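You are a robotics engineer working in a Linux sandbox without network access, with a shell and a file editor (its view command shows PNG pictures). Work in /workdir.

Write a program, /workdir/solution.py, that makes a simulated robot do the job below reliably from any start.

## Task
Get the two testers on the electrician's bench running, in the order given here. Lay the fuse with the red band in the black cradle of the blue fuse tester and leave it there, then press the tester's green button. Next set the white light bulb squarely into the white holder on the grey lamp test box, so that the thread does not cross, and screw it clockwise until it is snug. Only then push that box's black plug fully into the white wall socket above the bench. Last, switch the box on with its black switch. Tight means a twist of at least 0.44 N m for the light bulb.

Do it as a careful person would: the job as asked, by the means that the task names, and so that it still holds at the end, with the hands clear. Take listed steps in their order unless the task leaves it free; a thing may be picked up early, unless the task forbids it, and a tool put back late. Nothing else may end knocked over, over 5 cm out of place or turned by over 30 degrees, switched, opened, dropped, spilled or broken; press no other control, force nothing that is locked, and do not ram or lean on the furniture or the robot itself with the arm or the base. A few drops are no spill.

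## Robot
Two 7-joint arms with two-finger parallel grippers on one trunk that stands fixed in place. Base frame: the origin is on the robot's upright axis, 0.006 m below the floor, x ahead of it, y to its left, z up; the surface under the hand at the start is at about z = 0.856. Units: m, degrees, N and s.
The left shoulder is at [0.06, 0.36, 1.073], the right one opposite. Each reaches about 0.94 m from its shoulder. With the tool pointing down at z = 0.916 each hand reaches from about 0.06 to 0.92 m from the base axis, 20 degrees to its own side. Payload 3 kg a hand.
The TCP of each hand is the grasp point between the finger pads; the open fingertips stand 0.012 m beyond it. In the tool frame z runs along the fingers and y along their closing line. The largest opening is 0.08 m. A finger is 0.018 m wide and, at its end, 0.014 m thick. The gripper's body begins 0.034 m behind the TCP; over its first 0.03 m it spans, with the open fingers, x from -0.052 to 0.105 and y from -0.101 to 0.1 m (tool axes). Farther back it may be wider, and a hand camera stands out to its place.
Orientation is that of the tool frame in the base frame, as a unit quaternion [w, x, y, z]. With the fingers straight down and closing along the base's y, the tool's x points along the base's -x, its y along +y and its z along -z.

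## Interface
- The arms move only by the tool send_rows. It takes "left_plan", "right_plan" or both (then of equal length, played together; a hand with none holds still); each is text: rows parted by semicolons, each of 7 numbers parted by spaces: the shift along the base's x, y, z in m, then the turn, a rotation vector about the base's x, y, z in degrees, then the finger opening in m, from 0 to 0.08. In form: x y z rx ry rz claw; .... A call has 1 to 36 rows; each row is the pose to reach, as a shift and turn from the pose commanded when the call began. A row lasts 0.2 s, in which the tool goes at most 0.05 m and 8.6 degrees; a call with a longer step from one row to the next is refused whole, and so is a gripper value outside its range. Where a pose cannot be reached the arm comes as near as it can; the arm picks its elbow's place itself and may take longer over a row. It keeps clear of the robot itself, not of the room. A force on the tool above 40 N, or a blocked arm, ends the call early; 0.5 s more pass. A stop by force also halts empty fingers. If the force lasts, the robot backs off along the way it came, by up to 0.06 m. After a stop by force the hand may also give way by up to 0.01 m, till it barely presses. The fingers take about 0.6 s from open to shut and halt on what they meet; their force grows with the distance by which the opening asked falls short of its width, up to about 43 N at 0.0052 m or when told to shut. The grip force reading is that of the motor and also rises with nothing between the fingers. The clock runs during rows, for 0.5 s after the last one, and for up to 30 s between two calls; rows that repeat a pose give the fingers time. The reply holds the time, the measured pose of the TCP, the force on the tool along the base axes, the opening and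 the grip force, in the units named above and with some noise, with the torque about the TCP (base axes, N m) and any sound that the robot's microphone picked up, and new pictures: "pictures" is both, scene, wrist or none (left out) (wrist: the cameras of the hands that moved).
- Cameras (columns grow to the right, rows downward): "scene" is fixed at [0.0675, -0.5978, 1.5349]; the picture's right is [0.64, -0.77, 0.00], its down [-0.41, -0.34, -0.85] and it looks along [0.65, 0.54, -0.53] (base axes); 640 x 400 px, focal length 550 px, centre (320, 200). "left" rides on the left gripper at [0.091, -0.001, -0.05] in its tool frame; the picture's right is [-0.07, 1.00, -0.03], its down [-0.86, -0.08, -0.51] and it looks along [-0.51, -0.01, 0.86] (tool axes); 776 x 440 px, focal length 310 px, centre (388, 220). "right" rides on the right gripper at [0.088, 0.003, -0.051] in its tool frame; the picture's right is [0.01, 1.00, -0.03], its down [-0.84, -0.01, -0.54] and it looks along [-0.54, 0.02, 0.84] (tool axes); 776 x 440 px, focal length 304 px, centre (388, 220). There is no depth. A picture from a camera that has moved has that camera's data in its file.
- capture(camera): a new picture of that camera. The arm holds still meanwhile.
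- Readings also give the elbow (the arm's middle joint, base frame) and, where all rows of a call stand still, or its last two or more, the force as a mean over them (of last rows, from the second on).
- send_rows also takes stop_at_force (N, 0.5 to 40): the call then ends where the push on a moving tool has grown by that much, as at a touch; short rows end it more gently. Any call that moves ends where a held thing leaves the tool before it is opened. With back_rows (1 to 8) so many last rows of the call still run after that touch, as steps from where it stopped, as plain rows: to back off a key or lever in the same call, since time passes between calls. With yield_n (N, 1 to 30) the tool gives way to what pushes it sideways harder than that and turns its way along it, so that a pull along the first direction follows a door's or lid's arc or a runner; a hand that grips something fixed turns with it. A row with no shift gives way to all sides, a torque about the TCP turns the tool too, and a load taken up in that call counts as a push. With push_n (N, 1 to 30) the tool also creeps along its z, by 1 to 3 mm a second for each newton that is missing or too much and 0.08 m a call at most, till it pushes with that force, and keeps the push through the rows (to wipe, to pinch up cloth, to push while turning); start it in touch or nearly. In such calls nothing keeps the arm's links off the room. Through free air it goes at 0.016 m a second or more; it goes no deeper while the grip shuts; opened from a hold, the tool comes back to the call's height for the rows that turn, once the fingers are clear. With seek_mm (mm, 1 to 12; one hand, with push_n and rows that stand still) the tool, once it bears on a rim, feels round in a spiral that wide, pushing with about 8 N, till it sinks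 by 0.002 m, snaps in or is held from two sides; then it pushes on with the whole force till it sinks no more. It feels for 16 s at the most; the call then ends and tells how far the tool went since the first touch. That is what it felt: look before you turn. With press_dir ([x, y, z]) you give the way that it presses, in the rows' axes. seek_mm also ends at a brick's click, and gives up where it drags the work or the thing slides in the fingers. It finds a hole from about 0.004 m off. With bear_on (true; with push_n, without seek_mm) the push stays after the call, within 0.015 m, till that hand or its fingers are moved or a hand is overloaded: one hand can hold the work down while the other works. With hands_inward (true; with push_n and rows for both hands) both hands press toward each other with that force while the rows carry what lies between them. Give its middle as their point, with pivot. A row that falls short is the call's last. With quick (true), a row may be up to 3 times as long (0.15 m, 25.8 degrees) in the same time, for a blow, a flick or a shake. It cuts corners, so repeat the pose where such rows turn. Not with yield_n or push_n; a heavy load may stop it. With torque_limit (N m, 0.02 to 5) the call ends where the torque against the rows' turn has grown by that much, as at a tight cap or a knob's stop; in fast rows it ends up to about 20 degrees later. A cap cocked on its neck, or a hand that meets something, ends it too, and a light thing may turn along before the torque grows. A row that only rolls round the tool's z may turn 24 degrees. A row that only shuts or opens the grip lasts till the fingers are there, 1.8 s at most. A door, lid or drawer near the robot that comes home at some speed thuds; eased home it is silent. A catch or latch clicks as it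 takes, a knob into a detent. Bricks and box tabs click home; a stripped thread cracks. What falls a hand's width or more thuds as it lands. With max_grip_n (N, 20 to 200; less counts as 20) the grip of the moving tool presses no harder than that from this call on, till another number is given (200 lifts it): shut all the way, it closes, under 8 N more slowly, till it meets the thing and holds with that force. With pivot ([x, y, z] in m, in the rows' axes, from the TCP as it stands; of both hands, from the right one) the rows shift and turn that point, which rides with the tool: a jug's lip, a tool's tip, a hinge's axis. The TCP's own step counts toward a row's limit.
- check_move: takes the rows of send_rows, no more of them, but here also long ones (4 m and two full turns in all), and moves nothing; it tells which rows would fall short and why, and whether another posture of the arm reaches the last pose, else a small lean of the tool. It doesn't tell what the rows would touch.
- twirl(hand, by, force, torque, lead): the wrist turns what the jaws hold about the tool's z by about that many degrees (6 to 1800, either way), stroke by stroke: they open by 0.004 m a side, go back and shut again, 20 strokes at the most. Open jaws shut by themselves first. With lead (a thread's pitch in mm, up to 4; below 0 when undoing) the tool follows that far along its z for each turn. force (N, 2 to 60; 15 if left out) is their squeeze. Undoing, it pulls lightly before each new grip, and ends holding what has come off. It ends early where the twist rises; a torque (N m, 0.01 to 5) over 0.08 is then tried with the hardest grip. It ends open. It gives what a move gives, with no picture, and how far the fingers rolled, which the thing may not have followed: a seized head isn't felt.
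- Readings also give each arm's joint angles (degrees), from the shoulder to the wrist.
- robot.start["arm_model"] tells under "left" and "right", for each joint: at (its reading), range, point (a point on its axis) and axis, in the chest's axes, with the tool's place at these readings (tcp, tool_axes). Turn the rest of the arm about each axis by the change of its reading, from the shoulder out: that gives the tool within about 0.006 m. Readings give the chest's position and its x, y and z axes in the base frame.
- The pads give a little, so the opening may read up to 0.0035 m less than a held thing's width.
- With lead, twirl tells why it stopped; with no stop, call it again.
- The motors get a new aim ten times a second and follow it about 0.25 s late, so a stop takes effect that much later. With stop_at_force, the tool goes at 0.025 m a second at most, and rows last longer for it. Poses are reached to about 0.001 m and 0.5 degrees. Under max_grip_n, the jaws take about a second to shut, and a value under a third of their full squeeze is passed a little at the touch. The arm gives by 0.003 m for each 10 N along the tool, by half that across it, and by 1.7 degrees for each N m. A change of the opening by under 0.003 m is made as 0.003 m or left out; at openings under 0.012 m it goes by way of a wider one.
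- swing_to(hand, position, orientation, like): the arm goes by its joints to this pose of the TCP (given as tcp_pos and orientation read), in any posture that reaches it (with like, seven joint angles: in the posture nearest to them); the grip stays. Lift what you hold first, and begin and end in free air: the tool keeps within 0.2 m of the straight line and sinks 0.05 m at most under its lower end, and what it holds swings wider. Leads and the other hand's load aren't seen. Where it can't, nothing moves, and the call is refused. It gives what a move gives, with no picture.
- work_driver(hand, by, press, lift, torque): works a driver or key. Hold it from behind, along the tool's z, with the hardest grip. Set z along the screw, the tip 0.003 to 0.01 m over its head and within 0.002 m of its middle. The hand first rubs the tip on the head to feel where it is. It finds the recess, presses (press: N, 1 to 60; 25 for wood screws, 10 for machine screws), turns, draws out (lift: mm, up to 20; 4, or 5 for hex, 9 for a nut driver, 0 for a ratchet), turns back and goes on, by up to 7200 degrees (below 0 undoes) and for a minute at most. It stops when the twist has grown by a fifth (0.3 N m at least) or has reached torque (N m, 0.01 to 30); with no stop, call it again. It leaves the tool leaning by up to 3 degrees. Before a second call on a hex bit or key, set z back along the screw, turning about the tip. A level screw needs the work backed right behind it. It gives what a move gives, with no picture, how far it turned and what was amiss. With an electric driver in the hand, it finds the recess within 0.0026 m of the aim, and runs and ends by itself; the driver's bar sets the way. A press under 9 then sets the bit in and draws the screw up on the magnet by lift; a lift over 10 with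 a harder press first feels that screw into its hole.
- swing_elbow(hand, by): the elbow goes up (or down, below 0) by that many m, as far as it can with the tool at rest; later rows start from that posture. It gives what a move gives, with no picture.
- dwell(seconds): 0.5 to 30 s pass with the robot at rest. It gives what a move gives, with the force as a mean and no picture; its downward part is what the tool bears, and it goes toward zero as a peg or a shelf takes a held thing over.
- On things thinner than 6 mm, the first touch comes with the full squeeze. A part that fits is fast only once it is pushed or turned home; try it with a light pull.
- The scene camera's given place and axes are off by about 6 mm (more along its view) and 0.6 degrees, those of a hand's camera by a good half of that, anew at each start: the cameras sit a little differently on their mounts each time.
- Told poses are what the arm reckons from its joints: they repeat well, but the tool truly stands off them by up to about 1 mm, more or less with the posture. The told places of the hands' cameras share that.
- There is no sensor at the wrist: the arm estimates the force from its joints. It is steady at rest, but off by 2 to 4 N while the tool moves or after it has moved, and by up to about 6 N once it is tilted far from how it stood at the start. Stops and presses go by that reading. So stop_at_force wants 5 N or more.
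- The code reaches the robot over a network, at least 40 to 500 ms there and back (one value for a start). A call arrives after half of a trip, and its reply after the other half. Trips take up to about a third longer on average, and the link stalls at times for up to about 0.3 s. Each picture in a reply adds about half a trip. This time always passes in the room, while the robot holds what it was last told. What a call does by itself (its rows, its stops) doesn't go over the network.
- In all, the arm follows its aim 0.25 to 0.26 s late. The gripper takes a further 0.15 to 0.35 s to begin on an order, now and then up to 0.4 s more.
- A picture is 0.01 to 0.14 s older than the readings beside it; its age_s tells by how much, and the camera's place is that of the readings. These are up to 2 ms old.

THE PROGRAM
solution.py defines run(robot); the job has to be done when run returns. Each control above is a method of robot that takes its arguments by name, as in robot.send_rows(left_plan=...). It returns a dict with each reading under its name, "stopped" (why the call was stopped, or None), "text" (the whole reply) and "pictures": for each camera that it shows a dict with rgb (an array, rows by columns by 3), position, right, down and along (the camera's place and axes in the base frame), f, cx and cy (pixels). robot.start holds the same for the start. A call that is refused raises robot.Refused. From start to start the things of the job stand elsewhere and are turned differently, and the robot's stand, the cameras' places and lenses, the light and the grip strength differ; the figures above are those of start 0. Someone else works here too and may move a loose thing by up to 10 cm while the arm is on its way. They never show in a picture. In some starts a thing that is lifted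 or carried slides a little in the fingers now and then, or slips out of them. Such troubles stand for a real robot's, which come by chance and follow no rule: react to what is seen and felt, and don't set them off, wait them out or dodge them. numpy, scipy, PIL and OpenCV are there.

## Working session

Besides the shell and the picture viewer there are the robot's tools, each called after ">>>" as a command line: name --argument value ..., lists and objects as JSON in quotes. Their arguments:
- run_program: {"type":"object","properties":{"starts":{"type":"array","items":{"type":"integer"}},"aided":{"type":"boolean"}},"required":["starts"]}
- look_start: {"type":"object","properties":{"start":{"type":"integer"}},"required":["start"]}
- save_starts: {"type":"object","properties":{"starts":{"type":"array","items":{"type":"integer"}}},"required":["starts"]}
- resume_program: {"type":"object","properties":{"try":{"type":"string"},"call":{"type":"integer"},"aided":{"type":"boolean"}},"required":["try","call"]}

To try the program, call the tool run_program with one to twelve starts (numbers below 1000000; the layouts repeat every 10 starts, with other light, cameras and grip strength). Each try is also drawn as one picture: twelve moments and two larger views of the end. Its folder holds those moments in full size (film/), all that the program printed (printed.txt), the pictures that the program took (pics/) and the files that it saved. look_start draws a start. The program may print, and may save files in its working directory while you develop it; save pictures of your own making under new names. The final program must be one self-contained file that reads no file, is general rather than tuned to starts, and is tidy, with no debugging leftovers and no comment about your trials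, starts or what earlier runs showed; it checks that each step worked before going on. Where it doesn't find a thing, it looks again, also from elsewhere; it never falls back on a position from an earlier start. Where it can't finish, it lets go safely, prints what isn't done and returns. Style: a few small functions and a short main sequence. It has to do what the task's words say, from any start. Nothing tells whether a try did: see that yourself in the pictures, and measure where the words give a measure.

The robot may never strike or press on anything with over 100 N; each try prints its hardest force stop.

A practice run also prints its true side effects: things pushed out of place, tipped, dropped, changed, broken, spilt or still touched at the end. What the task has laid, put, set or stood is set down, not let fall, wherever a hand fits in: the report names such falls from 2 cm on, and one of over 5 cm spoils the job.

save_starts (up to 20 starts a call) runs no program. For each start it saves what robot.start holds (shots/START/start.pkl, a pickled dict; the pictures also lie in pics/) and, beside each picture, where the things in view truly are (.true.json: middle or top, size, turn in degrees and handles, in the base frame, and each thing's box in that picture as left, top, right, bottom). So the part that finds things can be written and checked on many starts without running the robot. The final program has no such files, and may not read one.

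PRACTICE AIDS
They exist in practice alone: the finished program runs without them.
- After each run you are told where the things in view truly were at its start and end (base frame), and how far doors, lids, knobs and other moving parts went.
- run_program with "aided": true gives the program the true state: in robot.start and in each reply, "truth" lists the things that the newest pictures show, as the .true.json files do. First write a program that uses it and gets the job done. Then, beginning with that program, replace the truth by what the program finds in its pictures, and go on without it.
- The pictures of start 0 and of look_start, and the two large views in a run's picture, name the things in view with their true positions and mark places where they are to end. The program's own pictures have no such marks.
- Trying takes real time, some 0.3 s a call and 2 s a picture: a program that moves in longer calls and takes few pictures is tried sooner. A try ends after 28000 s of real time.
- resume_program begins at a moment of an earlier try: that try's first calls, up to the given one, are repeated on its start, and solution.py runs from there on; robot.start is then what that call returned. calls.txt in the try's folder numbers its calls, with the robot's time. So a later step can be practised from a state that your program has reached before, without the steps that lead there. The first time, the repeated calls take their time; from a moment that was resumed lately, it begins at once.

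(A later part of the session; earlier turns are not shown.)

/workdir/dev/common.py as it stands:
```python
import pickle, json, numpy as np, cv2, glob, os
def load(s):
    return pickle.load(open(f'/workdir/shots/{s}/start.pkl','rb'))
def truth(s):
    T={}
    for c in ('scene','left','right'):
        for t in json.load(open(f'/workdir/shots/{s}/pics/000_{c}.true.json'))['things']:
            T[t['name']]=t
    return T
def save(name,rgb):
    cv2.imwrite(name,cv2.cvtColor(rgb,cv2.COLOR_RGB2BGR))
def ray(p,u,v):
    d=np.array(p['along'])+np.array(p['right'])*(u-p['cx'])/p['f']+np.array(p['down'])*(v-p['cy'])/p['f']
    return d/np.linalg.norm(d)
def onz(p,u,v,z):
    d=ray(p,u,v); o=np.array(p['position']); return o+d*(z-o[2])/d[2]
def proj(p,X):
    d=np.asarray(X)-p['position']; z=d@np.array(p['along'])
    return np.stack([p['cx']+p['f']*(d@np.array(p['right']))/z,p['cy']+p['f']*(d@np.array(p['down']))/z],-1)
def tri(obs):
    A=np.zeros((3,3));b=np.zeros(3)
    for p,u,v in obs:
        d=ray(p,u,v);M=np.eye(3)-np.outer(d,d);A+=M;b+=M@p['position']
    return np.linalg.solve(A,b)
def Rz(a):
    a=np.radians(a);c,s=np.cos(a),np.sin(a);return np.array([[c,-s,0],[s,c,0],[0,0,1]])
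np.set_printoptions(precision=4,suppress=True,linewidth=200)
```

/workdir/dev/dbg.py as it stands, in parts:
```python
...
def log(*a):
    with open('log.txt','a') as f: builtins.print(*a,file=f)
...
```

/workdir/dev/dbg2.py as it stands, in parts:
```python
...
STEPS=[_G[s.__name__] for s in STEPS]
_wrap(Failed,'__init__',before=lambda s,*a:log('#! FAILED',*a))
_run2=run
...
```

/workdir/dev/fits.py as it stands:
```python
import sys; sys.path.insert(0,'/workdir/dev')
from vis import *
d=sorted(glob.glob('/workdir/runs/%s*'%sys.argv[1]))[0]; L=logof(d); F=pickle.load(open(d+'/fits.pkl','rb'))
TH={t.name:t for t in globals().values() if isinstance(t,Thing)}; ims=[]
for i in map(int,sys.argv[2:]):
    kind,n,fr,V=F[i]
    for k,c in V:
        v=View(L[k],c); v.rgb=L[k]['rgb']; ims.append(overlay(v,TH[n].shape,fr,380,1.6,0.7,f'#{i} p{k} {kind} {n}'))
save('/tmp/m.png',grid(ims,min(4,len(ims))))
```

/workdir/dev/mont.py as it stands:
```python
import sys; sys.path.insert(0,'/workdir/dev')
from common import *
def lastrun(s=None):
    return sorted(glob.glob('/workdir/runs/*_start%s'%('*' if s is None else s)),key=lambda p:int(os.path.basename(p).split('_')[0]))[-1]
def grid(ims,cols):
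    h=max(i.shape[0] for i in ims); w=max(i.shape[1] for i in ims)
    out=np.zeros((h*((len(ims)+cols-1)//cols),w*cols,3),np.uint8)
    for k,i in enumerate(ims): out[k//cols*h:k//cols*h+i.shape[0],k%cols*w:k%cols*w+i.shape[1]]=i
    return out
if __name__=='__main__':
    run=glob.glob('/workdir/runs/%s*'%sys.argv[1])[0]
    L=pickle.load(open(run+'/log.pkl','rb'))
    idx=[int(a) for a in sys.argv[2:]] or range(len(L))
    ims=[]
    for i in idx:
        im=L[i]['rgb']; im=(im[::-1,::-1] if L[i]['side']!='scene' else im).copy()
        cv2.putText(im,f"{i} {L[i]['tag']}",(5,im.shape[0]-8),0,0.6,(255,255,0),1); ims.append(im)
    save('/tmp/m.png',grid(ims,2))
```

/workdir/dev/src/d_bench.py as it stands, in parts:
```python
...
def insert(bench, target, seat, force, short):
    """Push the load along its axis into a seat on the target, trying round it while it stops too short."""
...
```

>>> run_program --starts '[1,3,4]' --aided true

```text
start 1: the program ran to its end; ended at 690 s after 416 calls; force stops 3, the hardest at 43 N; side effects: none; picture: runs/021_start1/film.png
truly, at the start (base frame, m): red fuse middle [0.589, 0.087, 0.861], turned 59.0 degrees; fuse cradle top [0.456, 0.269, 0.893], turned -94.0 degrees; fuse test button middle [0.538, 0.218, 0.897], slid to -0.0 (shut 0.0, open 0.004); lamp test box middle [0.752, -0.11, 0.899], turned -107.0 degrees; lamp test box plug middle [0.82, -0.34, 0.873], turned -61.0 degrees; lamp test box socket middle [0.857, -0.409, 1.022], turned -92.0 degrees; lamp test switch middle [0.659, -0.135, 0.881], turned to -0.0 degrees (shut 0.0, open 50.0); caps drawer middle [0.809, 0.093, 1.309], slid to -0.0 (shut 0.0, open 0.128); bushes packet middle [0.763, -0.006, 1.242], turned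 -96.0 degrees; tails drawer middle [0.812, 0.193, 1.309], slid to 0.0 (shut 0.0, open 0.128); couplers drawer middle [0.809, 0.093, 1.244], slid to -0.0 (shut 0.0, open 0.128); blanks drawer middle [0.809, 0.093, 1.374], slid to 0.0 (shut 0.0, open 0.128); tails packet middle [0.815, 0.193, 1.307], turned -92.0 degrees; buttons drawer middle [0.812, 0.193, 1.244], slid to 0.0 (shut 0.0, open 0.128); chocs drawer middle [0.812, 0.193, 1.374], slid to 0.0 (shut 0.0, open 0.128); bushes drawer middle [0.78, -0.006, 1.244], slid to 0.0254 (shut 0.0, open 0.128)
truly, at the end (base frame, m): red fuse middle [0.589, 0.087, 0.861], turned 59.0 degrees; fuse cradle top [0.456, 0.269, 0.893], turned -94.0 degrees; fuse test button middle [0.538, 0.218, 0.897], slid to -0.0 (shut 0.0, open 0.004); lamp test box middle [0.763, -0.123, 0.899], turned -102.0 degrees; lamp test box plug middle [0.839, -0.409, 1.022], turned 90.0 degrees; lamp test box socket middle [0.857, -0.409, 1.022], turned -92.0 degrees; lamp test switch middle [0.672, -0.155, 0.881], turned to -0.0 degrees (shut 0.0, open 50.0); cable connector middle [0.39, -0.527, 0.862], turned -2.0 degrees; double socket plate middle [0.361, -0.288, 0.865], turned -90.0 degrees; cable connector middle [0.43, -0.531, 0.862], turned -61.0 degrees; double socket plate middle [0.362, -0.287, 0.856], turned -93.0 degrees; cable connector middle [0.365, -0.571, 0.862], turned 97.0 degrees; voltage pen middle [0.47, 0.472, 0.861], turned -82.0 degrees; connectors bin middle [0.428, -0.575, 0.887], turned -92.0 degrees; cable connector middle [0.413, -0.567, 0.862], turned 65.0 degrees; double socket plate middle [0.466, -0.295, 0.865], turned -90.0 degrees
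truly, parts that move: fuse test button slides from 0 (shut) to 4 (open) mm: -0 at the start, -0 to -0 on the way, -0 at the end; lamp test switch turns from 0 (shut) to 50 (open) degrees: -0 at the start, -0 to -0 on the way, -0 at the end; caps drawer slides from 0 (shut) to 128 (open) mm: -0 at the start, -0 to -0 on the way, -0 at the end; tails drawer slides from 0 (shut) to 128 (open) mm: 0 at the start, 0 to 0 on the way, 0 at the end; couplers drawer slides from 0 (shut) to 128 (open) mm: -0 at the start, -0 to -0 on the way, -0 at the end; blanks drawer slides from 0 (shut) to 128 (open) mm: 0 at the start, 0 to 0 on the way, 0 at the end; buttons drawer slides from 0 (shut) to 128 (open) mm: 0 at the start, 0 to 0 on the way, 0 at the end; chocs drawer slides from 0 (shut) to 128 (open) mm: 0 at the start, 0 to 0 on the way, 0 at the end
Not done, as the plug is not fully in: plug in, switch on

start 3: the program ran to its end; ended at 721 s after 396 calls; force stops 1, the hardest at 42 N; side effects: none; picture: runs/021_start3/film.png
truly, at the start (base frame, m): red fuse middle [0.545, -0.101, 0.864], turned -105.0 degrees; fuse cradle top [0.383, 0.004, 0.896], turned -95.0 degrees; fuse test button middle [0.464, -0.049, 0.9], slid to -0.0 (shut 0.0, open 0.004); lamp test box middle [0.656, -0.464, 0.902], turned -4.0 degrees; lamp test box plug middle [0.735, -0.589, 0.876], turned 113.0 degrees; lamp test box socket middle [0.774, -0.659, 1.025], turned -93.0 degrees; lamp test switch middle [0.7, -0.55, 0.884], turned to -0.0 degrees (shut 0.0, open 50.0); clips drawer middle [0.695, -0.454, 1.442], slid to 0.0253 (shut 0.0, open 0.128); glands drawer middle [0.701, -0.354, 1.442], slid to 0.0254 (shut 0.0, open 0.128); earths drawer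 middle [0.721, -0.455, 1.377], slid to 0.0 (shut 0.0, open 0.128); saddles drawer middle [0.721, -0.455, 1.312], slid to -0.0 (shut 0.0, open 0.128); studs drawer middle [0.726, -0.355, 1.377], slid to 0.0 (shut 0.0, open 0.128); crimps drawer middle [0.726, -0.355, 1.312], slid to 0.0 (shut 0.0, open 0.128); crimps packet middle [0.729, -0.355, 1.31], turned -93.0 degrees; markers drawer middle [0.721, -0.455, 1.247], slid to -0.0 (shut 0.0, open 0.128); pins drawer middle [0.707, -0.254, 1.377], slid to 0.0252 (shut 0.0, open 0.128)
truly, at the end (base frame, m): red fuse middle [0.545, -0.101, 0.864], turned -105.0 degrees; fuse cradle top [0.383, 0.004, 0.896], turned -95.0 degrees; fuse test button middle [0.464, -0.049, 0.9], slid to -0.0 (shut 0.0, open 0.004); lamp test box middle [0.64, -0.455, 0.902], turned -36.0 degrees; lamp test box plug middle [0.76, -0.658, 1.025], turned -93.0 degrees; lamp test box socket middle [0.774, -0.659, 1.025], turned -93.0 degrees; lamp test switch middle [0.632, -0.551, 0.896], turned to 50.0 degrees (shut 0.0, open 50.0); light bulb middle [0.607, -0.431, 0.981], turned 6.0 degrees; markers drawer middle [0.721, -0.455, 1.247], slid to -0.0 (shut 0.0, open 0.128); saddles drawer middle [0.721, -0.455, 1.312], slid to -0.0 (shut 0.0, open 0.128); single back box middle [0.38, -0.367, 0.872], turned -88.0 degrees; single back box middle [0.288, -0.36, 0.872], turned -91.0 degrees; lock rings drawer middle [0.726, -0.355, 1.247], slid to 0.0 (shut 0.0, open 0.128); markers packet middle [0.734, -0.45, 1.245], turned -80.0 degrees; crimps drawer middle [0.726, -0.355, 1.312], slid to 0.0 (shut 0.0, open 0.128); crimps packet middle [0.729, -0.355, 1.31], turned -93.0 degrees
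truly, parts that move: fuse test button slides from 0 (shut) to 4 (open) mm: -0 at the start, -0 to -0 on the way, -0 at the end; lamp test switch turns from 0 (shut) to 50 (open) degrees: -0 at the start, -0 to 50 on the way, 50 at the end; clips drawer slides from 0 (shut) to 128 (open) mm: 25.3 at the start, 25.3 to 25.3 on the way, 25.3 at the end; glands drawer slides from 0 (shut) to 128 (open) mm: 25.4 at the start, 25.4 to 25.4 on the way, 25.4 at the end; earths drawer slides from 0 (shut) to 128 (open) mm: 0 at the start, 0 to 0 on the way, 0 at the end; saddles drawer slides from 0 (shut) to 128 (open) mm: -0 at the start, -0 to -0 on the way, -0 at the end; studs drawer slides from 0 (shut) to 128 (open) mm: 0 at the start, 0 to 0 on the way, 0 at the end; crimps drawer slides from 0 (shut) to 128 (open) mm: 0 at the start, 0 to 0 on the way, 0 at the end

start 4: the program ran to its end; ended at 678 s after 311 calls; force stops 0; side effects: none; picture: runs/021_start4/film.png
truly, at the start (base frame, m): red fuse middle [0.409, 0.076, 0.849], turned -133.0 degrees; fuse cradle top [0.48, 0.271, 0.882], turned -85.0 degrees; fuse test button middle [0.568, 0.233, 0.886], slid to -0.0 (shut 0.0, open 0.004); lamp test box middle [0.839, -0.032, 0.888], turned -136.0 degrees; lamp test box plug middle [0.922, -0.267, 0.86], turned 19.0 degrees; lamp test box socket middle [0.964, -0.326, 1.01], turned -85.0 degrees; lamp test switch middle [0.746, -0.007, 0.869], turned to -0.0 degrees (shut 0.0, open 50.0); saddles drawer middle [0.882, -0.133, 1.297], slid to -0.0 (shut 0.0, open 0.128); markers drawer middle [0.882, -0.133, 1.232], slid to -0.0 (shut 0.0, open 0.128); earths drawer middle [0.882, -0.133, 1.362], slid to 0.0 (shut 0.0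, open 0.128); lock rings packet middle [0.863, -0.037, 1.23], turned -74.0 degrees; blanks drawer middle [0.83, 0.164, 1.362], slid to 0.0254 (shut 0.0, open 0.128); crimps drawer middle [0.873, -0.033, 1.297], slid to 0.0 (shut 0.0, open 0.128); tails drawer middle [0.822, 0.264, 1.297], slid to 0.0252 (shut 0.0, open 0.128); ferrules drawer middle [0.831, 0.164, 1.427], slid to 0.0251 (shut 0.0, open 0.128); lock rings drawer middle [0.873, -0.033, 1.232], slid to 0.0 (shut 0.0, open 0.128)
truly, at the end (base frame, m): red fuse middle [0.409, 0.076, 0.849], turned -133.0 degrees; fuse cradle top [0.48, 0.271, 0.882], turned -85.0 degrees; fuse test button middle [0.568, 0.233, 0.886], slid to -0.0 (shut 0.0, open 0.004); lamp test box middle [0.84, -0.032, 0.888], turned -137.0 degrees; lamp test box plug middle [0.951, -0.327, 1.01], turned -85.0 degrees; lamp test box socket middle [0.964, -0.326, 1.01], turned -85.0 degrees; lamp test switch middle [0.747, -0.007, 0.881], turned to 50.0 degrees (shut 0.0, open 50.0); voltage pen middle [0.474, 0.502, 0.849], turned -75.0 degrees; double socket plate middle [0.462, -0.269, 0.854], turned -84.0 degrees; cable connector middle [0.515, -0.5, 0.85], turned 5.0 degrees; cable connector middle [0.495, -0.546, 0.85], turned 104.0 degrees
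truly, parts that move: fuse test button slides from 0 (shut) to 4 (open) mm: -0 at the start, -0 to -0 on the way, -0 at the end; lamp test switch turns from 0 (shut) to 50 (open) degrees: -0 at the start, -0 to 50 on the way, 50 at the end; saddles drawer slides from 0 (shut) to 128 (open) mm: -0 at the start, -0 to -0 on the way, -0 at the end; markers drawer slides from 0 (shut) to 128 (open) mm: -0 at the start, -0 to -0 on the way, -0 at the end; earths drawer slides from 0 (shut) to 128 (open) mm: 0 at the start, 0 to 0 on the way, 0 at the end; blanks drawer slides from 0 (shut) to 128 (open) mm: 25.4 at the start, 25.4 to 25.4 on the way, 25.4 at the end; crimps drawer slides from 0 (shut) to 128 (open) mm: 0 at the start, 0 to 0 on the way, 0 at the end; tails drawer slides from 0 (shut) to 128 (open) mm: 25.2 at the start, 25.2 to 25.2 on the way, 25.2 at the end
```

```bash
cd /workdir && cat > dev/lg <<'EOF'
#!/bin/bash
# usage: [A=from-pattern] dev/lg RUNPREFIX [grep pattern]
for d in /workdir/runs/$1*; do echo "=== ${d##*/}"; sed -n "/${A:-.}/,\$p" $d/log.txt | grep -E "${2:-^[^.]}" | sed 's/ q \[[^]]*\]//; s/send_rows //; s/  */ /g; s/lamp test //; s/stopped in row.*//; s/stop_at_//; s/head //g; s/ lean /\//g; s/ xz /\//g; s/\[ /[/g; s/ \]/]/g' | cut -c1-${W:-150}; done
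EOF
A='## fit_the_bulb' dev/lg 021_start1
```

```text
=== 021_start1
## fit_the_bulb call 54 cpu 9
#7 [63] fit box sup 0.88 ev 260 err [-2.2 0.6 -0.] yaw -107 tilt 0.0 (true -107 0)
#8 [69] fit bulb sup 0.69 ev 134 err [-0.5 -0.2 -1.] yaw -2 tilt 0.6 (true 0 0)
# chose of 3564 cost 7.5 -0/70/0.9 -> -35/70/0.9 gap 18 open 0.080
#9 [76] confirm bulb sup 0.87 ev 81 err [-0.2 -0.2 0.4] yaw 0 tilt 0.1 (true 0 0)
#10 [80] held bulb sup 0.66 ev 36 err [8.5 -0.7 -11.5] yaw -0 tilt 6.1 (true 0 0)
# slide [-9.6 0.6 9.7] [0. 6.1 0.] w 0.0578
#! FAILED the right hand finds no clear way
## recover call 80 cpu 16
#11 [81] held bulb sup 0.59 ev 24 err [6.9 -0.8 -10.6] yaw -0 tilt 1.4 (true 0 0)
# slide [1.2 0.1 0.2] [-0. -4.7 -0.] w 0.0578
# chose of 120 cost 0.1 -0/70/0.9 -> -0/69/0.9 gap 30 open 0.068
## set_down call 83 cpu 16
## fit_the_bulb call 86 cpu 16
#12 [96] fit box sup 0.79 ev 217 err [-1.8 0.6 -0.2] yaw -107 tilt 0.0 (true -107 0)
#13 [102] fit bulb sup 0.72 ev 144 err [-0.9 0.3 -1.1] yaw -2 tilt 0.5 (true 0 0)
# chose of 3564 cost 4.0 90/50/-0.8 -> -35/50/-0.8 gap 8 open 0.080
#14 [117] confirm bulb sup 0.43 ev 18 err [-0.1 0.1 0.] yaw -0 tilt 0.1 (true 0 0)
#15 [121] held bulb sup 0.52 ev 28 err [0.3 -0.4 0.6] yaw 0 tilt 0.2 (true 0 0)
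# slide [-0. -0. -1.2] [-0. 0.3 -0.] w 0.0578
# chose of 36 cost 2.7 0/50/-0.8 -> -35/50/-0.8 gap 9 open 0.068
#16 [131] held bulb sup 0.54 ev 30 err [-1.8 0.3 0.7] yaw -90 tilt 0.6 (true -90 0)
# slide [0.7 -0.1 -0.8] [0. 0.5 0.] w 0.0576
#17 [131] confirm box sup 0.75 ev 55 err [-2.3 -0. 0.6] yaw -106 tilt 0.0 (true -107 0)
!133 r t 208.7 [0.7636, -0.0718, 1.0069] F [0.5, 1.1, 2.5] M [0.29, 0.21, -0.01] w 0.0576 {'force': 6} 
!164 r t 275.2 [0.7638, -0.0717, 1.0069] F [0.2, 2.1, 1.8] M [0.2, 0.12, -0.31] w 0.0576 {'torque_limit': 0.7} 
# screwed 260
## plug_in call 167 cpu 21
#18 [188] fit plug sup 0.77 ev 159 err [0.4 0.3 -1.1] yaw -61 tilt 1.7 (true -61 1)
#! FAILED the right hand finds no clear way
# chose of 1296 cost 1.7 29/48/0.7 -> 29/50/0.8 gap 15 open 0.054
#19 [197] confirm plug sup 0.75 ev 54 err [0.7 0.7 -0.] yaw -61 tilt 1.6 (true -61 1)
#20 [201] held plug sup 0.35 ev 4 err [-1.6 -1. -0.9] yaw -61 tilt 2.2 (true -57 11)
# slide [-0.9 0.2 -1.] [0. -0.8 -0.] w 0.0367
# chose of 36 cost 0.1 29/49/0.7 -> 29/50/0.8 gap 33 open 0.047
## set_down call 205 cpu 44
!206 r t 364.1 [0.7049, -0.3979, 0.8863] F [-0.2, 2.9, 1.4] M [-0.08, -0.04, -0.19] w 0.0365 {'force': 6} 
#21 [215] fit plug sup 0.58 ev 51 err [4.4 -1.5 -1.8] yaw 159 tilt 29.7 (true -15 35)
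#22 [222] fit plug sup 0.68 ev 70 err [-0.7 0.5 -1.4] yaw 165 tilt 35.8 (true -15 35)
# chose of 24 cost 5.6 -11/29/-0.3 -> 41/61/0.4 gap 15 open 0.068
#23 [227] confirm plug sup 0.62 ev 31 err [-0.6 0.4 -0.8] yaw 165 tilt 35.9 (true -15 35)
#24 [231] held plug sup 0.66 ev 26 err [-1. -0.5 0.6] yaw 165 tilt 35.7 (true -15 36)
# slide [1. 0.4 -1.5] [-0. -0.3 0.] w 0.0528
# chose of 12 cost 1.3 -11/29/-0.3 -> 41/61/0.4 gap 15 open 0.063
#25 [248] held plug sup 0.48 ev 13 err [-0.4 -0.5 -0.4] yaw -92 tilt 90.6 (true 89 90)
# slide [-1.4 -0.1 0.7] [0. 0.7 -0.] w 0.0528
#26 [248] confirm wall socket sup 0.70 ev 53 err [-0.2 -0.1 0.6] yaw -2 tilt 0.0 (true -92 90)
!250 r t 428.1 [0.8183, -0.4084, 1.0217] F [-9.2, 1.5, -2.6] M [-0.12, -0.08, 0.0] w 0.0528 {'force': 36} 
#27 [270] fit plug sup 0.56 ev 75 err [-0.1 0.7 -2.2] yaw -91 tilt 90.2 (true 90 91)
#! FAILED the plug is not fully in
## recover call 270 cpu 46
## plug_in call 270 cpu 46
#28 [291] fit plug sup 0.59 ev 84 err [-0.5 0.4 -1.7] yaw -91 tilt 90.2 (true 90 91)
# chose of 24 cost 0.5 17/80/-0.5 -> 17/80/-0.5 gap 56 open 0.000
#29 [295] confirm plug sup 0.39 ev 8 err [-0.4 0.6 -0.3] yaw -91 tilt 90.2 (true 90 91)
!297 r t 500.1 [0.8028, -0.4086, 1.0208] F [-5.9, 2.6, 0.8] M [0.15, 0.09, -0.33] w 0.0 {'force': 38} 
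#30 [312] fit plug sup 0.58 ev 81 err [-0.5 0.3 -1.7] yaw -90 tilt 89.5 (true 90 91)
#! FAILED the plug is not fully in
## recover call 312 cpu 48
## plug_in call 312 cpu 48
#31 [325] fit plug sup 0.58 ev 79 err [-0.4 0.6 -1.7] yaw -90 tilt 90.7 (true 90 91)
# chose of 24 cost 0.5 18/81/-0.5 -> 18/81/-0.5 gap 55 open 0.000
#32 [329] confirm plug sup 0.38 ev 7 err [-0.5 0. -0.] yaw -90 tilt 90.7 (true 90 91)
!331 r t 555.8 [0.8026, -0.4094, 1.0208] F [-9.4, 2.5, 0.9] M [0.2, 0.15, -0.18] w 0.0 {'force': 38} 
#33 [346] fit plug sup 0.59 ev 82 err [-0.4 0.6 -1.8] yaw -90 tilt 89.9 (true 90 91)
#! FAILED the plug is not fully in
## recover call 346 cpu 50
## plug_in call 346 cpu 50
#34 [357] fit plug sup 0.58 ev 82 err [-0.3 0.5 -2.1] yaw -90 tilt 89.8 (true 90 91)
# chose of 24 cost 0.5 17/80/-0.5 -> 17/80/-0.5 gap 55 open 0.000
#35 [361] confirm plug sup 0.41 ev 10 err [-0.4 0.3 -0.2] yaw -90 tilt 89.8 (true 90 91)
!363 r t 606.1 [0.8021, -0.4075, 1.0245] F [-2.7, 3.5, 2.0] M [0.06, 0.17, -0.37] w 0.0 {'force': 38} 
#36 [380] fit plug sup 0.59 ev 85 err [-0.4 0.6 -1.9] yaw -90 tilt 90.4 (true 90 91)
#! FAILED the plug is not fully in
## recover call 380 cpu 51
## plug_in call 380 cpu 51
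#37 [391] fit plug sup 0.60 ev 86 err [-0.6 0.7 -1.6] yaw -90 tilt 90.9 (true 90 91)
# chose of 24 cost 0.5 18/81/-0.5 -> 18/81/-0.5 gap 55 open 0.000
#38 [395] confirm plug sup 0.41 ev 10 err [-0.7 0.5 0.1] yaw -90 tilt 90.9 (true 90 91)
!397 r t 660.0 [0.8027, -0.4091, 1.02] F [-4.4, 3.4, 1.0] M [0.04, 0.09, -0.24] w 0.0 {'force': 38} 
#39 [414] fit plug sup 0.59 ev 85 err [-0.3 0.6 -1.9] yaw -90 tilt 90.1 (true 90 91)
#! FAILED the plug is not fully in
## recover call 414 cpu 53
cpu 52 pictures 73
```

```bash
cd /workdir && python3 dev/fits.py 021_start1 10 19 20 22 24 25 27 && A='## make_room' dev/lg 021_start3 | grep -v "confirm\|slide"
```

```text
=== 021_start3
## make_room_at_the_box call 33 cpu 7
#5 [46] fit box sup 0.73 ev 205 err [-2. -0.3 1.] yaw -4 tilt 0.0 (true -4 0)
#6 [53] fit plug sup 0.79 ev 96 err [-0.4 -0.4 -0.2] yaw 114 tilt 14.4 (true 113 14)
#! FAILED the right hand finds no clear way
#! FAILED the right hand finds no clear way
#! FAILED the right hand finds no clear way
#! FAILED the right hand finds no clear way
#! FAILED the right hand finds no clear way
#! FAILED the right hand finds no clear way
#! FAILED the right hand finds no clear way
#! FAILED the right hand finds no clear way
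#! FAILED the right hand finds no clear way
#! FAILED the right hand finds no clear way
#! FAILED the right hand finds no clear way
#! FAILED the right hand finds no clear way
#! FAILED the right hand finds no clear way
#! FAILED the right hand finds no clear way
#! FAILED the right hand finds no clear way
#! FAILED the right hand finds no clear way
#! FAILED the right hand finds no clear way
#! FAILED the right hand finds no clear way
#! FAILED the right hand finds no clear way
#! FAILED the right hand finds no clear way
#! FAILED the right hand finds no clear way
#! FAILED the right hand finds no clear way
#! FAILED the right hand finds no clear way
#! FAILED the right hand finds no clear way
#! FAILED the right hand finds no clear way
#! FAILED the right hand finds no clear way
#! FAILED the right hand finds no clear way
#! FAILED the right hand finds no clear way
#! FAILED the right hand finds no clear way
#! FAILED the right hand finds no clear way
#! FAILED the right hand finds no clear way
#! FAILED the right hand finds no clear way
#! FAILED the right hand finds no clear way
#! FAILED the right hand finds no clear way
#! FAILED the right hand finds no clear way
#! FAILED the right hand finds no clear way
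#! FAILED the right hand finds no clear way
#! FAILED the right hand finds no clear way
#! FAILED the right hand finds no clear way
#! FAILED the right hand finds no clear way
# chose of 480 cost 0.6 -4/20/-0.3 -> -11/20/-0.3 gap 15 open 0.060
#8 [66] held box sup 0.58 ev 44 err [2.5 -0.1 1.7] yaw -4 tilt 3.7 (true -4 4)
# chose of 24 cost 0.1 -4/20/-0.3 -> -11/24/-0.4 gap 39 open 0.050
## set_down call 69 cpu 27
!70 r t 130.4 [0.6017, -0.4553, 0.9454] F [-0.2, -0.2, -9.5] M [0.43, 0.04, 0.0] w 0.04 {'force': 6} 
#9 [79] fit box sup 0.78 ev 228 err [-1.2 -0.1 0.3] yaw -10 tilt 0.0 (true -10 0)
## fit_the_bulb call 79 cpu 28
#10 [87] fit box sup 0.77 ev 226 err [-1.5 0.4 0.6] yaw -10 tilt 0.0 (true -10 0)
#11 [97] fit bulb sup 0.61 ev 104 err [-0.1 -1.2 0.3] yaw -4 tilt 0.8 (true -3 0)
# chose of 3564 cost 2.2 60/50/-0.8 -> 0/50/-0.8 gap 8 open 0.080
#13 [103] held bulb sup 0.54 ev 24 err [-1.7 -2.6 0.6] yaw -0 tilt 2.3 (true -3 0)
# chose of 36 cost 1.0 60/48/-0.7 -> -0/48/-0.7 gap 8 open 0.068
#14 [110] held bulb sup 0.45 ev 14 err [-2.7 -3.9 1.8] yaw -0 tilt 0.2 (true -3 3)
!112 r t 198.0 [0.6034, -0.4493, 1.0113] F [-0.8, 1.3, -0.3] M [0.11, -0.04, -0.15] w 0.0577 {'force': 6} 
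!135 r t 265.0 [0.6061, -0.453, 1.0105] F [-1.1, -1.2, 1.5] M [0.25, 0.0, -0.6] w 0.0568 {'torque_limit': 0.7} 
# screwed 354
## plug_in call 138 cpu 33
#16 [154] fit plug sup 0.30 ev -10 err [-8.5 -3.7 2.] yaw -166 tilt 20.7 (true 103 45)
#17 [165] fit plug sup 0.72 ev 51 err [-15.6 -1.6 5.5] yaw 72 tilt 30.5 (true 103 45)
#18 [174] fit plug sup 0.63 ev 99 err [-0.9 -0.1 -0.8] yaw 102 tilt 45.0 (true 103 45)
#! FAILED the right hand finds no clear way
# chose of 1908 cost 0.5 11/45/0.7 -> -168/0/-0.0 gap 11 open 0.054
#20 [191] held plug sup 0.52 ev 16 err [-0.1 -0.3 0.1] yaw 102 tilt 44.8 (true 102 45)
# chose of 36 cost 0.1 12/45/0.7 -> -168/0/0.0 gap 18 open 0.046
## set_down call 196 cpu 47
!197 r t 373.0 [0.6174, -0.6712, 0.8895] F [0.4, -0.2, -0.3] M [0.2, 0.02, -0.13] w 0.036 {'force': 6} 
#21 [220] fit plug sup 0.83 ev 103 err [-0.4 0.5 0.3] yaw 93 tilt 3.5 (true 94 4)
# chose of 912 cost 2.1 7/13/-0.2 -> -4/80/1.0 gap 23 open 0.054
#23 [231] held plug sup 0.62 ev 22 err [-3.2 -0.6 0.] yaw 93 tilt 24.7 (true 93 31)
#! FAILED the right hand finds no clear way
## recover call 231 cpu 50
#24 [232] held plug sup 0.68 ev 26 err [-1.6 -0.5 -0.5] yaw 93 tilt 29.2 (true 93 31)
# chose of 180 cost 0.3 6/13/-0.2 -> -177/16/0.3 gap 10 open 0.046
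## set_down call 236 cpu 50
!237 r t 436.9 [0.6306, -0.6413, 0.8953] F [0.1, 1.8, 1.0] M [-0.05, 0.08, -0.08] w 0.036 {'force': 6} 
#! FAILED the right hand finds no clear way
## plug_in call 240 cpu 50
#25 [249] fit plug sup 0.69 ev 119 err [-1.3 -0.9 0.1] yaw 79 tilt 29.4 (true 79 30)
#! FAILED the right hand finds no clear way
# chose of 6444 cost 3.4 4/24/0.2 -> 119/10/-0.2 gap 28 open 0.068
#27 [258] held plug sup 0.10 ev -18 err [-0.1 6.9 4.6] yaw 80 tilt 27.1 (true 107 4)
# chose of 36 cost 0.1 4/24/0.2 -> 119/10/-0.2 gap 35 open 0.057
## set_down call 262 cpu 71
!263 r t 496.8 [0.6218, -0.6418, 0.8949] F [0.4, 1.8, 1.8] M [-0.18, -0.05, -0.18] w 0.0464 {'force': 6} 
#28 [275] fit plug sup 0.72 ev 88 err [-1.4 -0.4 0.] yaw 90 tilt 18.9 (true 91 19)
# chose of 756 cost 4.0 -24/27/-0.4 -> 4/84/0.6 gap 9 open 0.068
#30 [284] held plug sup 0.64 ev 28 err [-1.1 0.6 0.1] yaw 90 tilt 16.2 (true 93 18)
# chose of 12 cost 1.4 -24/27/-0.4 -> 7/81/0.6 gap 22 open 0.064
!287 swing_to r t 548.7 [0.5818, -0.6266, 0.9805] F [1.1, 0.0, -3.6] M [0.28, 0.07, -0.34] w 0.0536 dq 0.9 click 
#31 [304] held plug sup 0.51 ev 18 err [-0.5 1. -0.1] yaw -93 tilt 88.7 (true -95 88)
!306 r t 574.9 [0.7443, -0.6545, 1.0243] F [-3.3, -1.1, -0.6] M [0.79, -0.28, -0.31] w 0.0536 {'force': 36} 
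#33 [328] fit plug sup 0.70 ev 123 err [-1.6 -0.6 0.] yaw -96 tilt 90.0 (true -95 90)
#! FAILED the plug is not fully in
## recover call 328 cpu 85
## plug_in call 328 cpu 85
#34 [338] fit plug sup 0.71 ev 127 err [-1.3 -0.5 -0.1] yaw -96 tilt 90.1 (true -95 90)
# chose of 24 cost 0.5 4/73/-0.8 -> 4/73/-0.8 gap 55 open 0.000
!343 r t 630.8 [0.7233, -0.6582, 1.0236] F [-4.1, -3.2, -3.3] M [0.56, 0.04, -0.44] w 0.0096 {'force': 38} snap 
#36 [355] fit plug sup 0.78 ev 152 err [-0.7 -0.1 -0.3] yaw -94 tilt 90.1 (true -93 90)
## switch_on call 355 cpu 87
#37 [373] fit box sup 0.52 ev 92 err [-0.1 -0.2 0.8] yaw -36 tilt 0.0 (true -35 0)
# chose of 54 cost 0.1 54/45/0.7 -> 54/9/0.2 gap 17 open 0.030
# glows True 48 2.31 0.003
cpu 88 pictures 66
```

View /tmp/m.png

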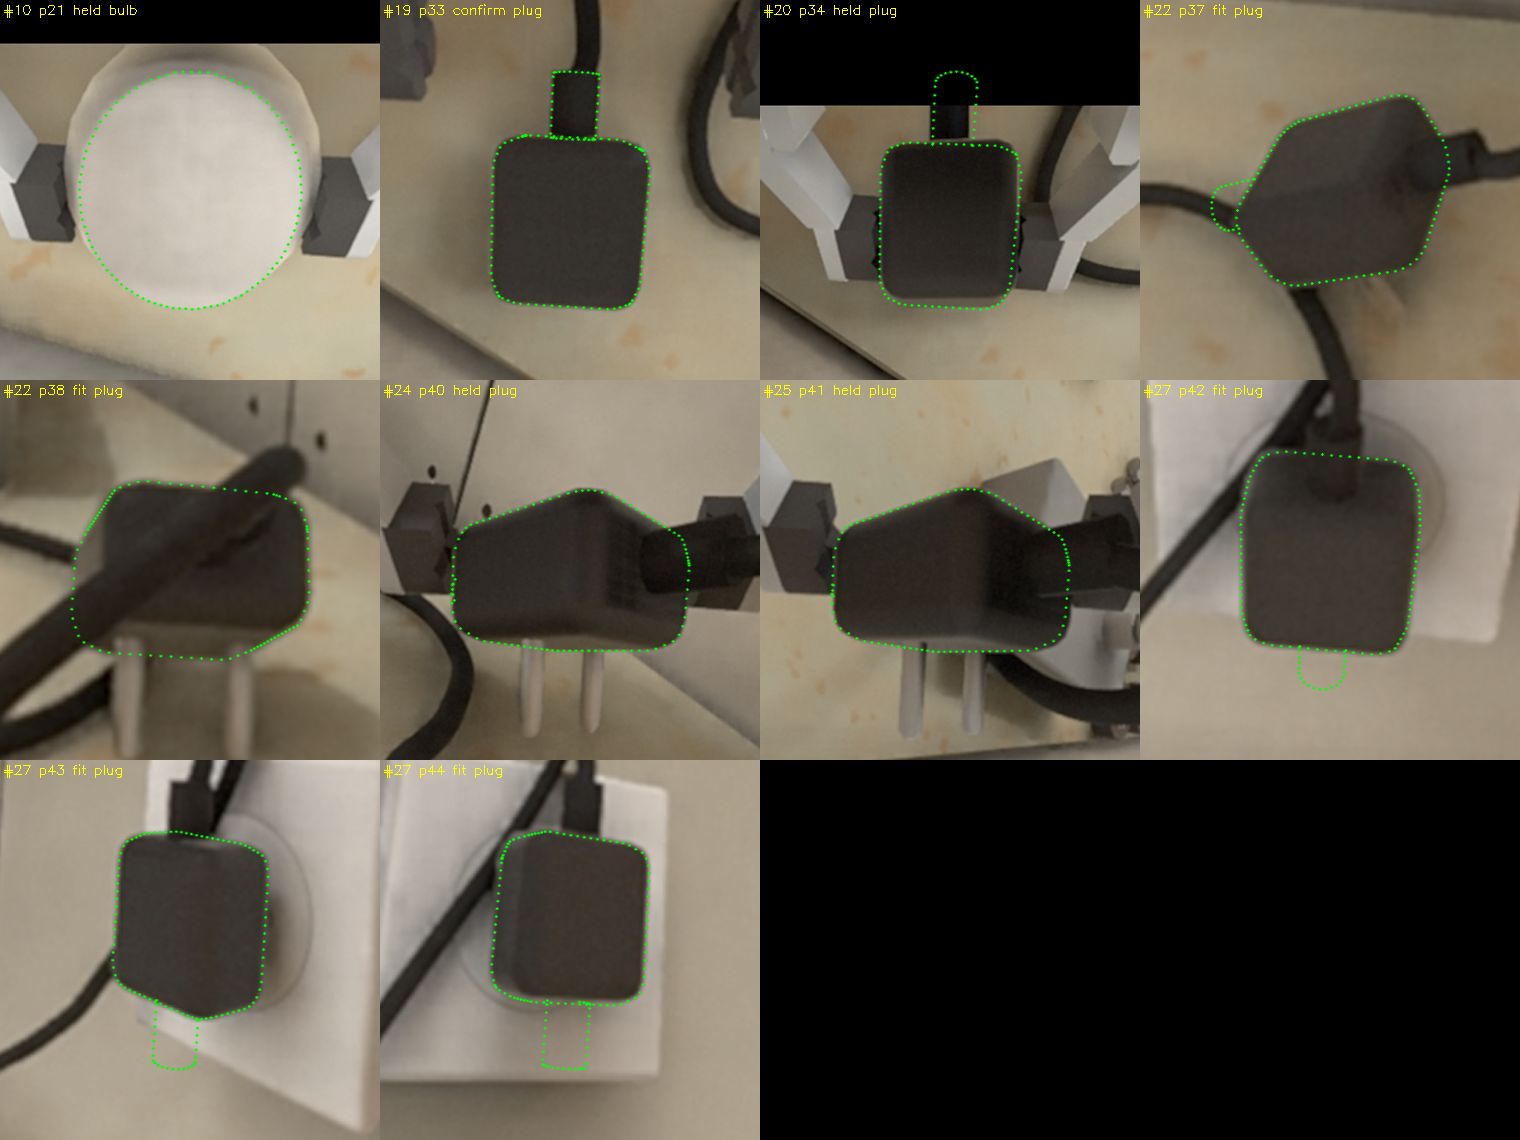

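```bash
cd /workdir && sed -i "s/_wrap(Failed,'__init__',before=lambda s,\*a:log('#! FAILED',\*a))/_quiet=[0]\n_wrap(Bench,'allows',lambda r,*a:(_quiet.__setitem__(0,0),log('. allows',r)),lambda *a:_quiet.__setitem__(0,1))\n_wrap(Failed,'__init__',before=lambda s,*a:_quiet[0] or log('#! FAILED',*a))/" dev/dbg2.py; A='## plug_in' dev/lg 021_start4 | grep -v "confirm"; cat > dev/pics.py <<'EOF'
"""python3 dev/pics.py RUN pic.. (fN = first picture of fit N) -> /tmp/m.png, upright, small"""
import sys; sys.path.insert(0,'/workdir/dev')
from mont import *
ims=[]
for a in sys.argv[1:]:
    if 'start' in a: d=glob.glob('/workdir/runs/%s*'%a)[0]; L=pickle.load(open(d+'/log.pkl','rb')); F=pickle.load(open(d+'/fits.pkl','rb')); continue
    for k in ([k for k,c in F[int(a[1:])][3]] if a[0]=='f' else [int(a)]):
        im=L[k]['rgb']; im=cv2.resize(im[::-1,::-1] if L[k]['down'][2]>0 or (abs(L[k]['down'][2])<.3 and L[k]['down'][0]>0) else im,(466,264),interpolation=cv2.INTER_AREA)
        cv2.putText(im,f"{a} p{k} {L[k]['tag']}",(5,255),0,0.5,(255,255,0),1); ims.append(im)
save('/tmp/m.png',grid(ims,min(3,len(ims))))
EOF
python3 dev/pics.py 021_start3 f6 f18 f21 f23 f28 f37 f30
```

```text
=== 021_start4
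## plug_in call 145 cpu 13
#17 [163] fit plug sup 0.82 ev 156 err [0.2 0.5 0.4] yaw 18 tilt 20.2 (true 18 21)
#! FAILED the right hand finds no clear way
#! FAILED the right hand finds no clear way
#! FAILED the right hand finds no clear way
#! FAILED the right hand finds no clear way
#! FAILED the right hand finds no clear way
#! FAILED the right hand finds no clear way
#! FAILED the right hand finds no clear way
#! FAILED the right hand finds no clear way
#! FAILED the right hand finds no clear way
#! FAILED the right hand finds no clear way
#! FAILED the right hand finds no clear way
#! FAILED the right hand finds no clear way
# chose of 1296 cost 3.5 4/31/-0.4 -> -22/40/-0.6 gap 16 open 0.068
#19 [173] held plug sup 0.60 ev 24 err [2.9 -1.3 0.4] yaw 18 tilt 21.1 (true 18 21)
# slide [-2.7 -0.2 1.4] [0. 0.9 -0.] w 0.0536
# chose of 30 cost 0.1 4/31/-0.4 -> -22/41/-0.7 gap 14 open 0.064
## set_down call 177 cpu 163
!178 r t 397.4 [0.7834, -0.3339, 0.8758] F [-2.7, 2.0, 3.6] M [-0.01, 0.02, 0.47] w 0.0536 {'force': 6} 
#20 [197] fit plug sup 0.84 ev 109 err [-0.5 1.2 0.3] yaw -16 tilt 26.9 (true -16 27)
# chose of 1128 cost 3.7 76/7/0.1 -> 5/70/0.9 gap 17 open 0.054
#22 [209] held plug sup 0.69 ev 22 err [0.7 1.1 0.7] yaw -16 tilt 27.1 (true -16 27)
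# slide [1.5 -0. -1.2] [0. 0.3 -0.] w 0.0353
# chose of 12 cost 2.1 76/7/0.1 -> 5/70/0.9 gap 16 open 0.045
#23 [236] held plug sup 0.56 ev 16 err [0.1 0. 0.8] yaw -85 tilt 89.5 (true -85 90)
# slide [-0.1 0.2 -0.2] [0. -0.6 -0.] w 0.0357
!238 r t 521.4 [0.9311, -0.3291, 1.0096] F [-7.3, 0.9, 4.5] M [-0.14, 0.54, 0.56] w 0.0353 {'force': 36} snap 
#25 [259] fit plug sup 0.83 ev 164 err [-0.6 0.4 0.] yaw -84 tilt 89.6 (true -85 90)
## switch_on call 259 cpu 175
#26 [273] fit box sup 0.58 ev 107 err [-0.3 0.4 -0.2] yaw -137 tilt 0.0 (true -137 0)
# chose of 54 cost 0.2 -47/50/0.8 -> -47/14/0.2 gap 13 open 0.030
!288 r t 630.1 [0.7381, 0.0039, 0.8808] F [-0.4, -0.4, 0.4] M [0.21, 0.06, 0.26] w 0.0287 click 
# glows True 48 2.23 0.002
cpu 176 pictures 42
```

View /tmp/m.png

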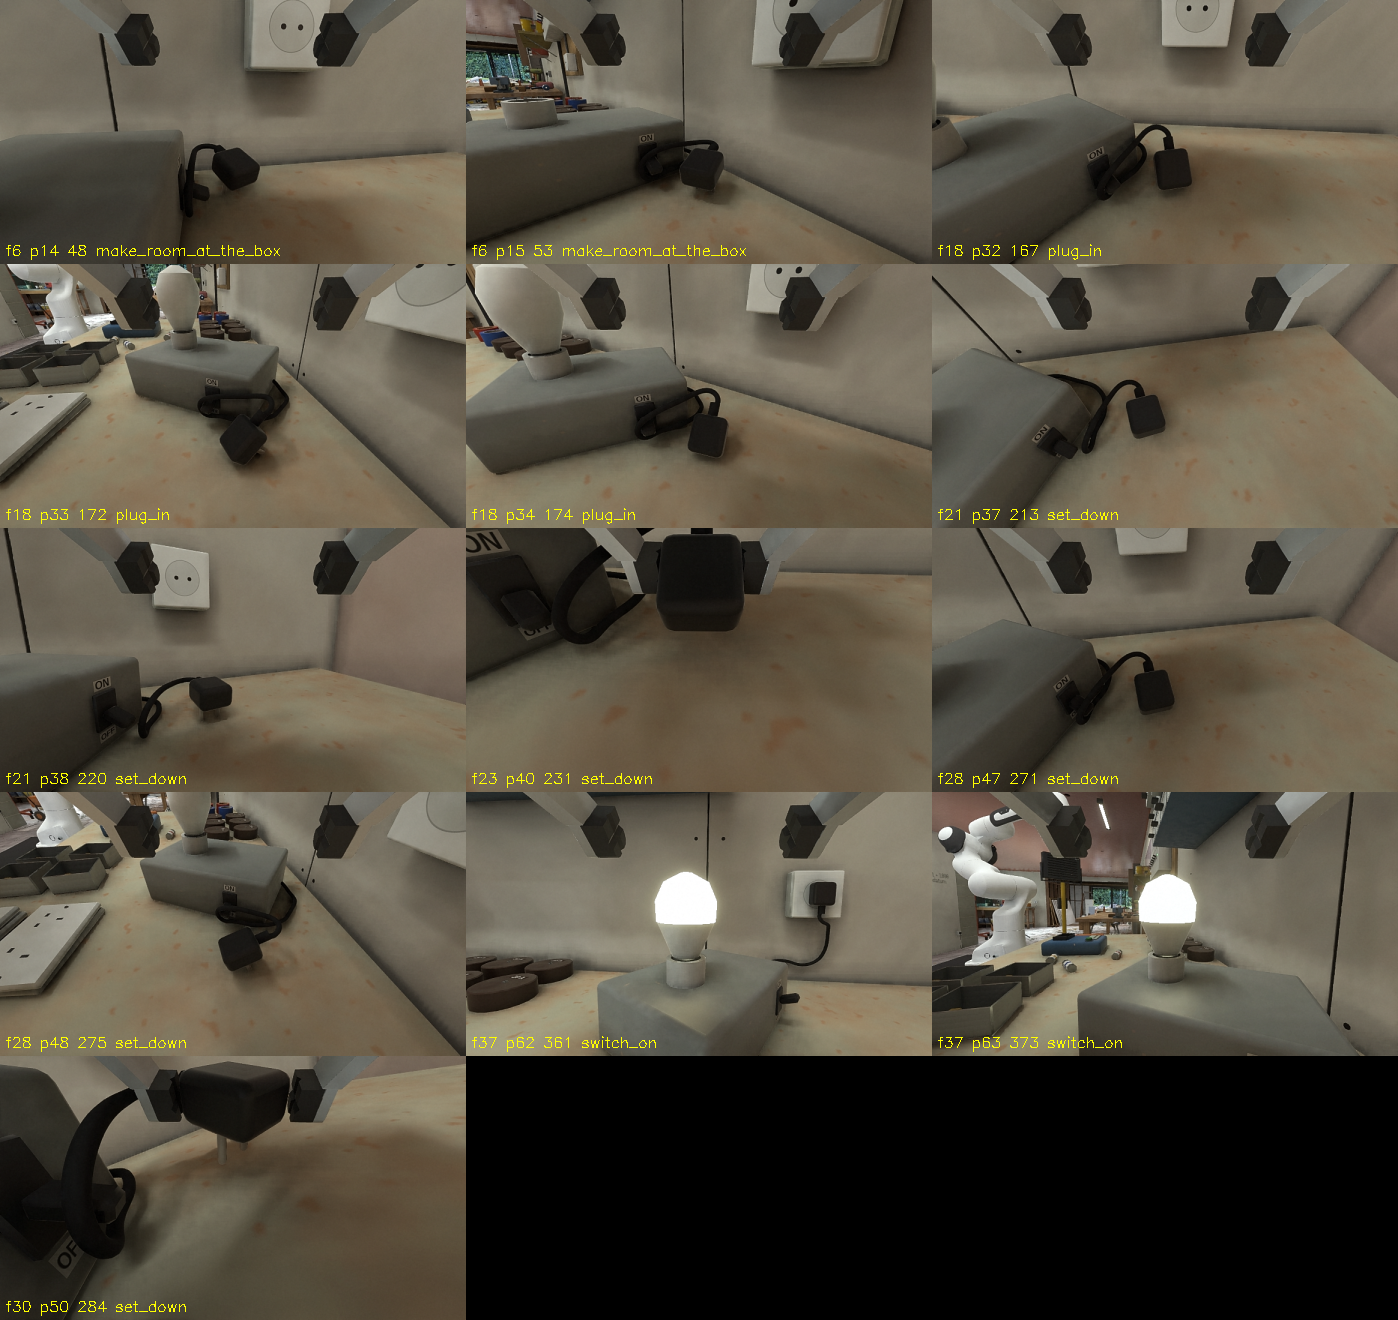

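```bash
cd /workdir
grep -nE "^(#2[234] |#    |\.2(2[7-9]|3[0-9]) )" runs/021_start3/log.txt | sed -n '/\.227/,/\.233/p' | cut -c1-170; echo; grep -E "^(#(19|20) |\.(19[7-9]|20[0-9]) )" runs/021_start1/log.txt | cut -c1-170;  python3 dev/pics.py 021_start1 f18 f20 f22 021_start4 f17 f20 f23
```

```text
310:.227 picture 39
311:#22 [227] confirm plug sup 0.74 ev 47 err [-0.2  0.8 -0.6] yaw 93 tilt 3.6 (true 94 4)
312:.228 send_rows r t 425.9 [0.6424, -0.6526, 0.8889] F [0.2, -0.8, -0.3] M [0.26, 0.09, -0.08] w 0.0539 q [-68, 36, 42, 112, -28, 32, -15]  {'stop_at_force': 9}  
313:.229 send_rows r t 427.8 [0.6424, -0.6525, 0.889] F [0.5, -0.8, -0.4] M [0.26, 0.11, -0.08] w 0.036 q [-68, 36, 42, 112, -28, 32, -15]    
314:.230 send_rows r t 429.0 [0.6424, -0.6526, 0.9003] F [0.2, -0.2, -1.7] M [0.2, 0.16, -0.42] w 0.036 q [-69, 34, 43, 112, -27, 33, -15]    
315:.231 picture 40
316:#23 [231] held plug sup 0.62 ev 22 err [-3.2 -0.6  0. ] yaw 93 tilt 24.7 (true 93 31)
317:#    slide [8.3 0.  0.8] [ -0.  -21.3   0. ] w 0.036
320:.232 picture 41
321:#24 [232] held plug sup 0.68 ev 26 err [-1.6 -0.5 -0.5] yaw 93 tilt 29.2 (true 93 31)
322:#    slide [-0.7 -0.   1. ] [-0.  -4.4  0. ] w 0.036
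324:.233 swing_to r t 430.8 [0.6424, -0.6528, 0.9002] F [0.4, 0.7, 0.1] M [0.16, 0.19, -0.43] w 0.036 q [-68, 34, 42, 112, -25, 32, -16] dq 1.6   

.197 picture 33
#19 [197] confirm plug sup 0.75 ev 54 err [ 0.7  0.7 -0. ] yaw -61 tilt 1.6 (true -61 1)
.198 send_rows r t 354.7 [0.8206, -0.3387, 0.8863] F [-0.7, 0.1, 1.0] M [0.09, -0.01, -0.04] w 0.054 q [-1, 41, 5, 94, 87, 17, 72]  {'stop_at_force': 9}  
.199 send_rows r t 356.4 [0.8211, -0.339, 0.8865] F [-0.8, 0.6, -0.2] M [0.11, -0.02, -0.1] w 0.037 q [-2, 41, 5, 93, 87, 17, 72]    
.200 send_rows r t 357.6 [0.8209, -0.3389, 0.8986] F [-1.5, 2.8, -2.2] M [0.09, -0.07, -0.37] w 0.0367 q [-1, 40, 5, 94, 86, 18, 73]    
.201 picture 34
#20 [201] held plug sup 0.35 ev 4 err [-1.6 -1.  -0.9] yaw -61 tilt 2.2 (true -57 11)
.202 swing_to r t 358.9 [0.771, -0.3373, 0.8988] F [0.5, 1.9, -0.2] M [0.06, 0.1, -0.09] w 0.0367 q [-4, 33, 8, 104, 96, 17, 62] dq 0.1   
.203 swing_to r t 359.8 [0.7549, -0.3519, 0.9011] F [0.9, 1.0, -2.1] M [0.18, 0.02, -0.12] w 0.0367 q [-5, 31, 8, 108, 99, 18, 58] dq 0.4   
.204 swing_to r t 360.8 [0.7209, -0.3826, 0.9009] F [0.5, 3.5, -0.6] M [0.03, 0.07, -0.22] w 0.0367 q [-8, 26, 7, 115, 103, 22, 52] dq 0.4   
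.205 swing_to r t 361.6 [0.7047, -0.3984, 0.8962] F [0.9, 4.1, 0.4] M [0.02, 0.03, -0.22] w 0.0367 q [-10, 25, 6, 118, 104, 24, 50] dq 0.4   
.207 send_rows r t 365.7 [0.7039, -0.3984, 0.8859] F [-1.2, 2.5, 1.1] M [-0.05, -0.07, -0.15] w 0.0528 q [-10, 26, 6, 117, 106, 24, 48]    
.208 send_rows r t 367.8 [0.658, -0.424, 0.9309] F [0.1, 2.5, -1.3] M [0.02, 0.09, -0.14] w 0.0523 q [-12, 15, 5, 127, 100, 27, 52]    
.209 swing_to r t 370.6 [0.7082, -0.3617, 0.9855] F [0.2, 3.2, -1.5] M [-0.11, -0.11, -0.2] w 0.0523 q [-8, 18, 3, 113, 50, 44, 32] dq 0.8   
```

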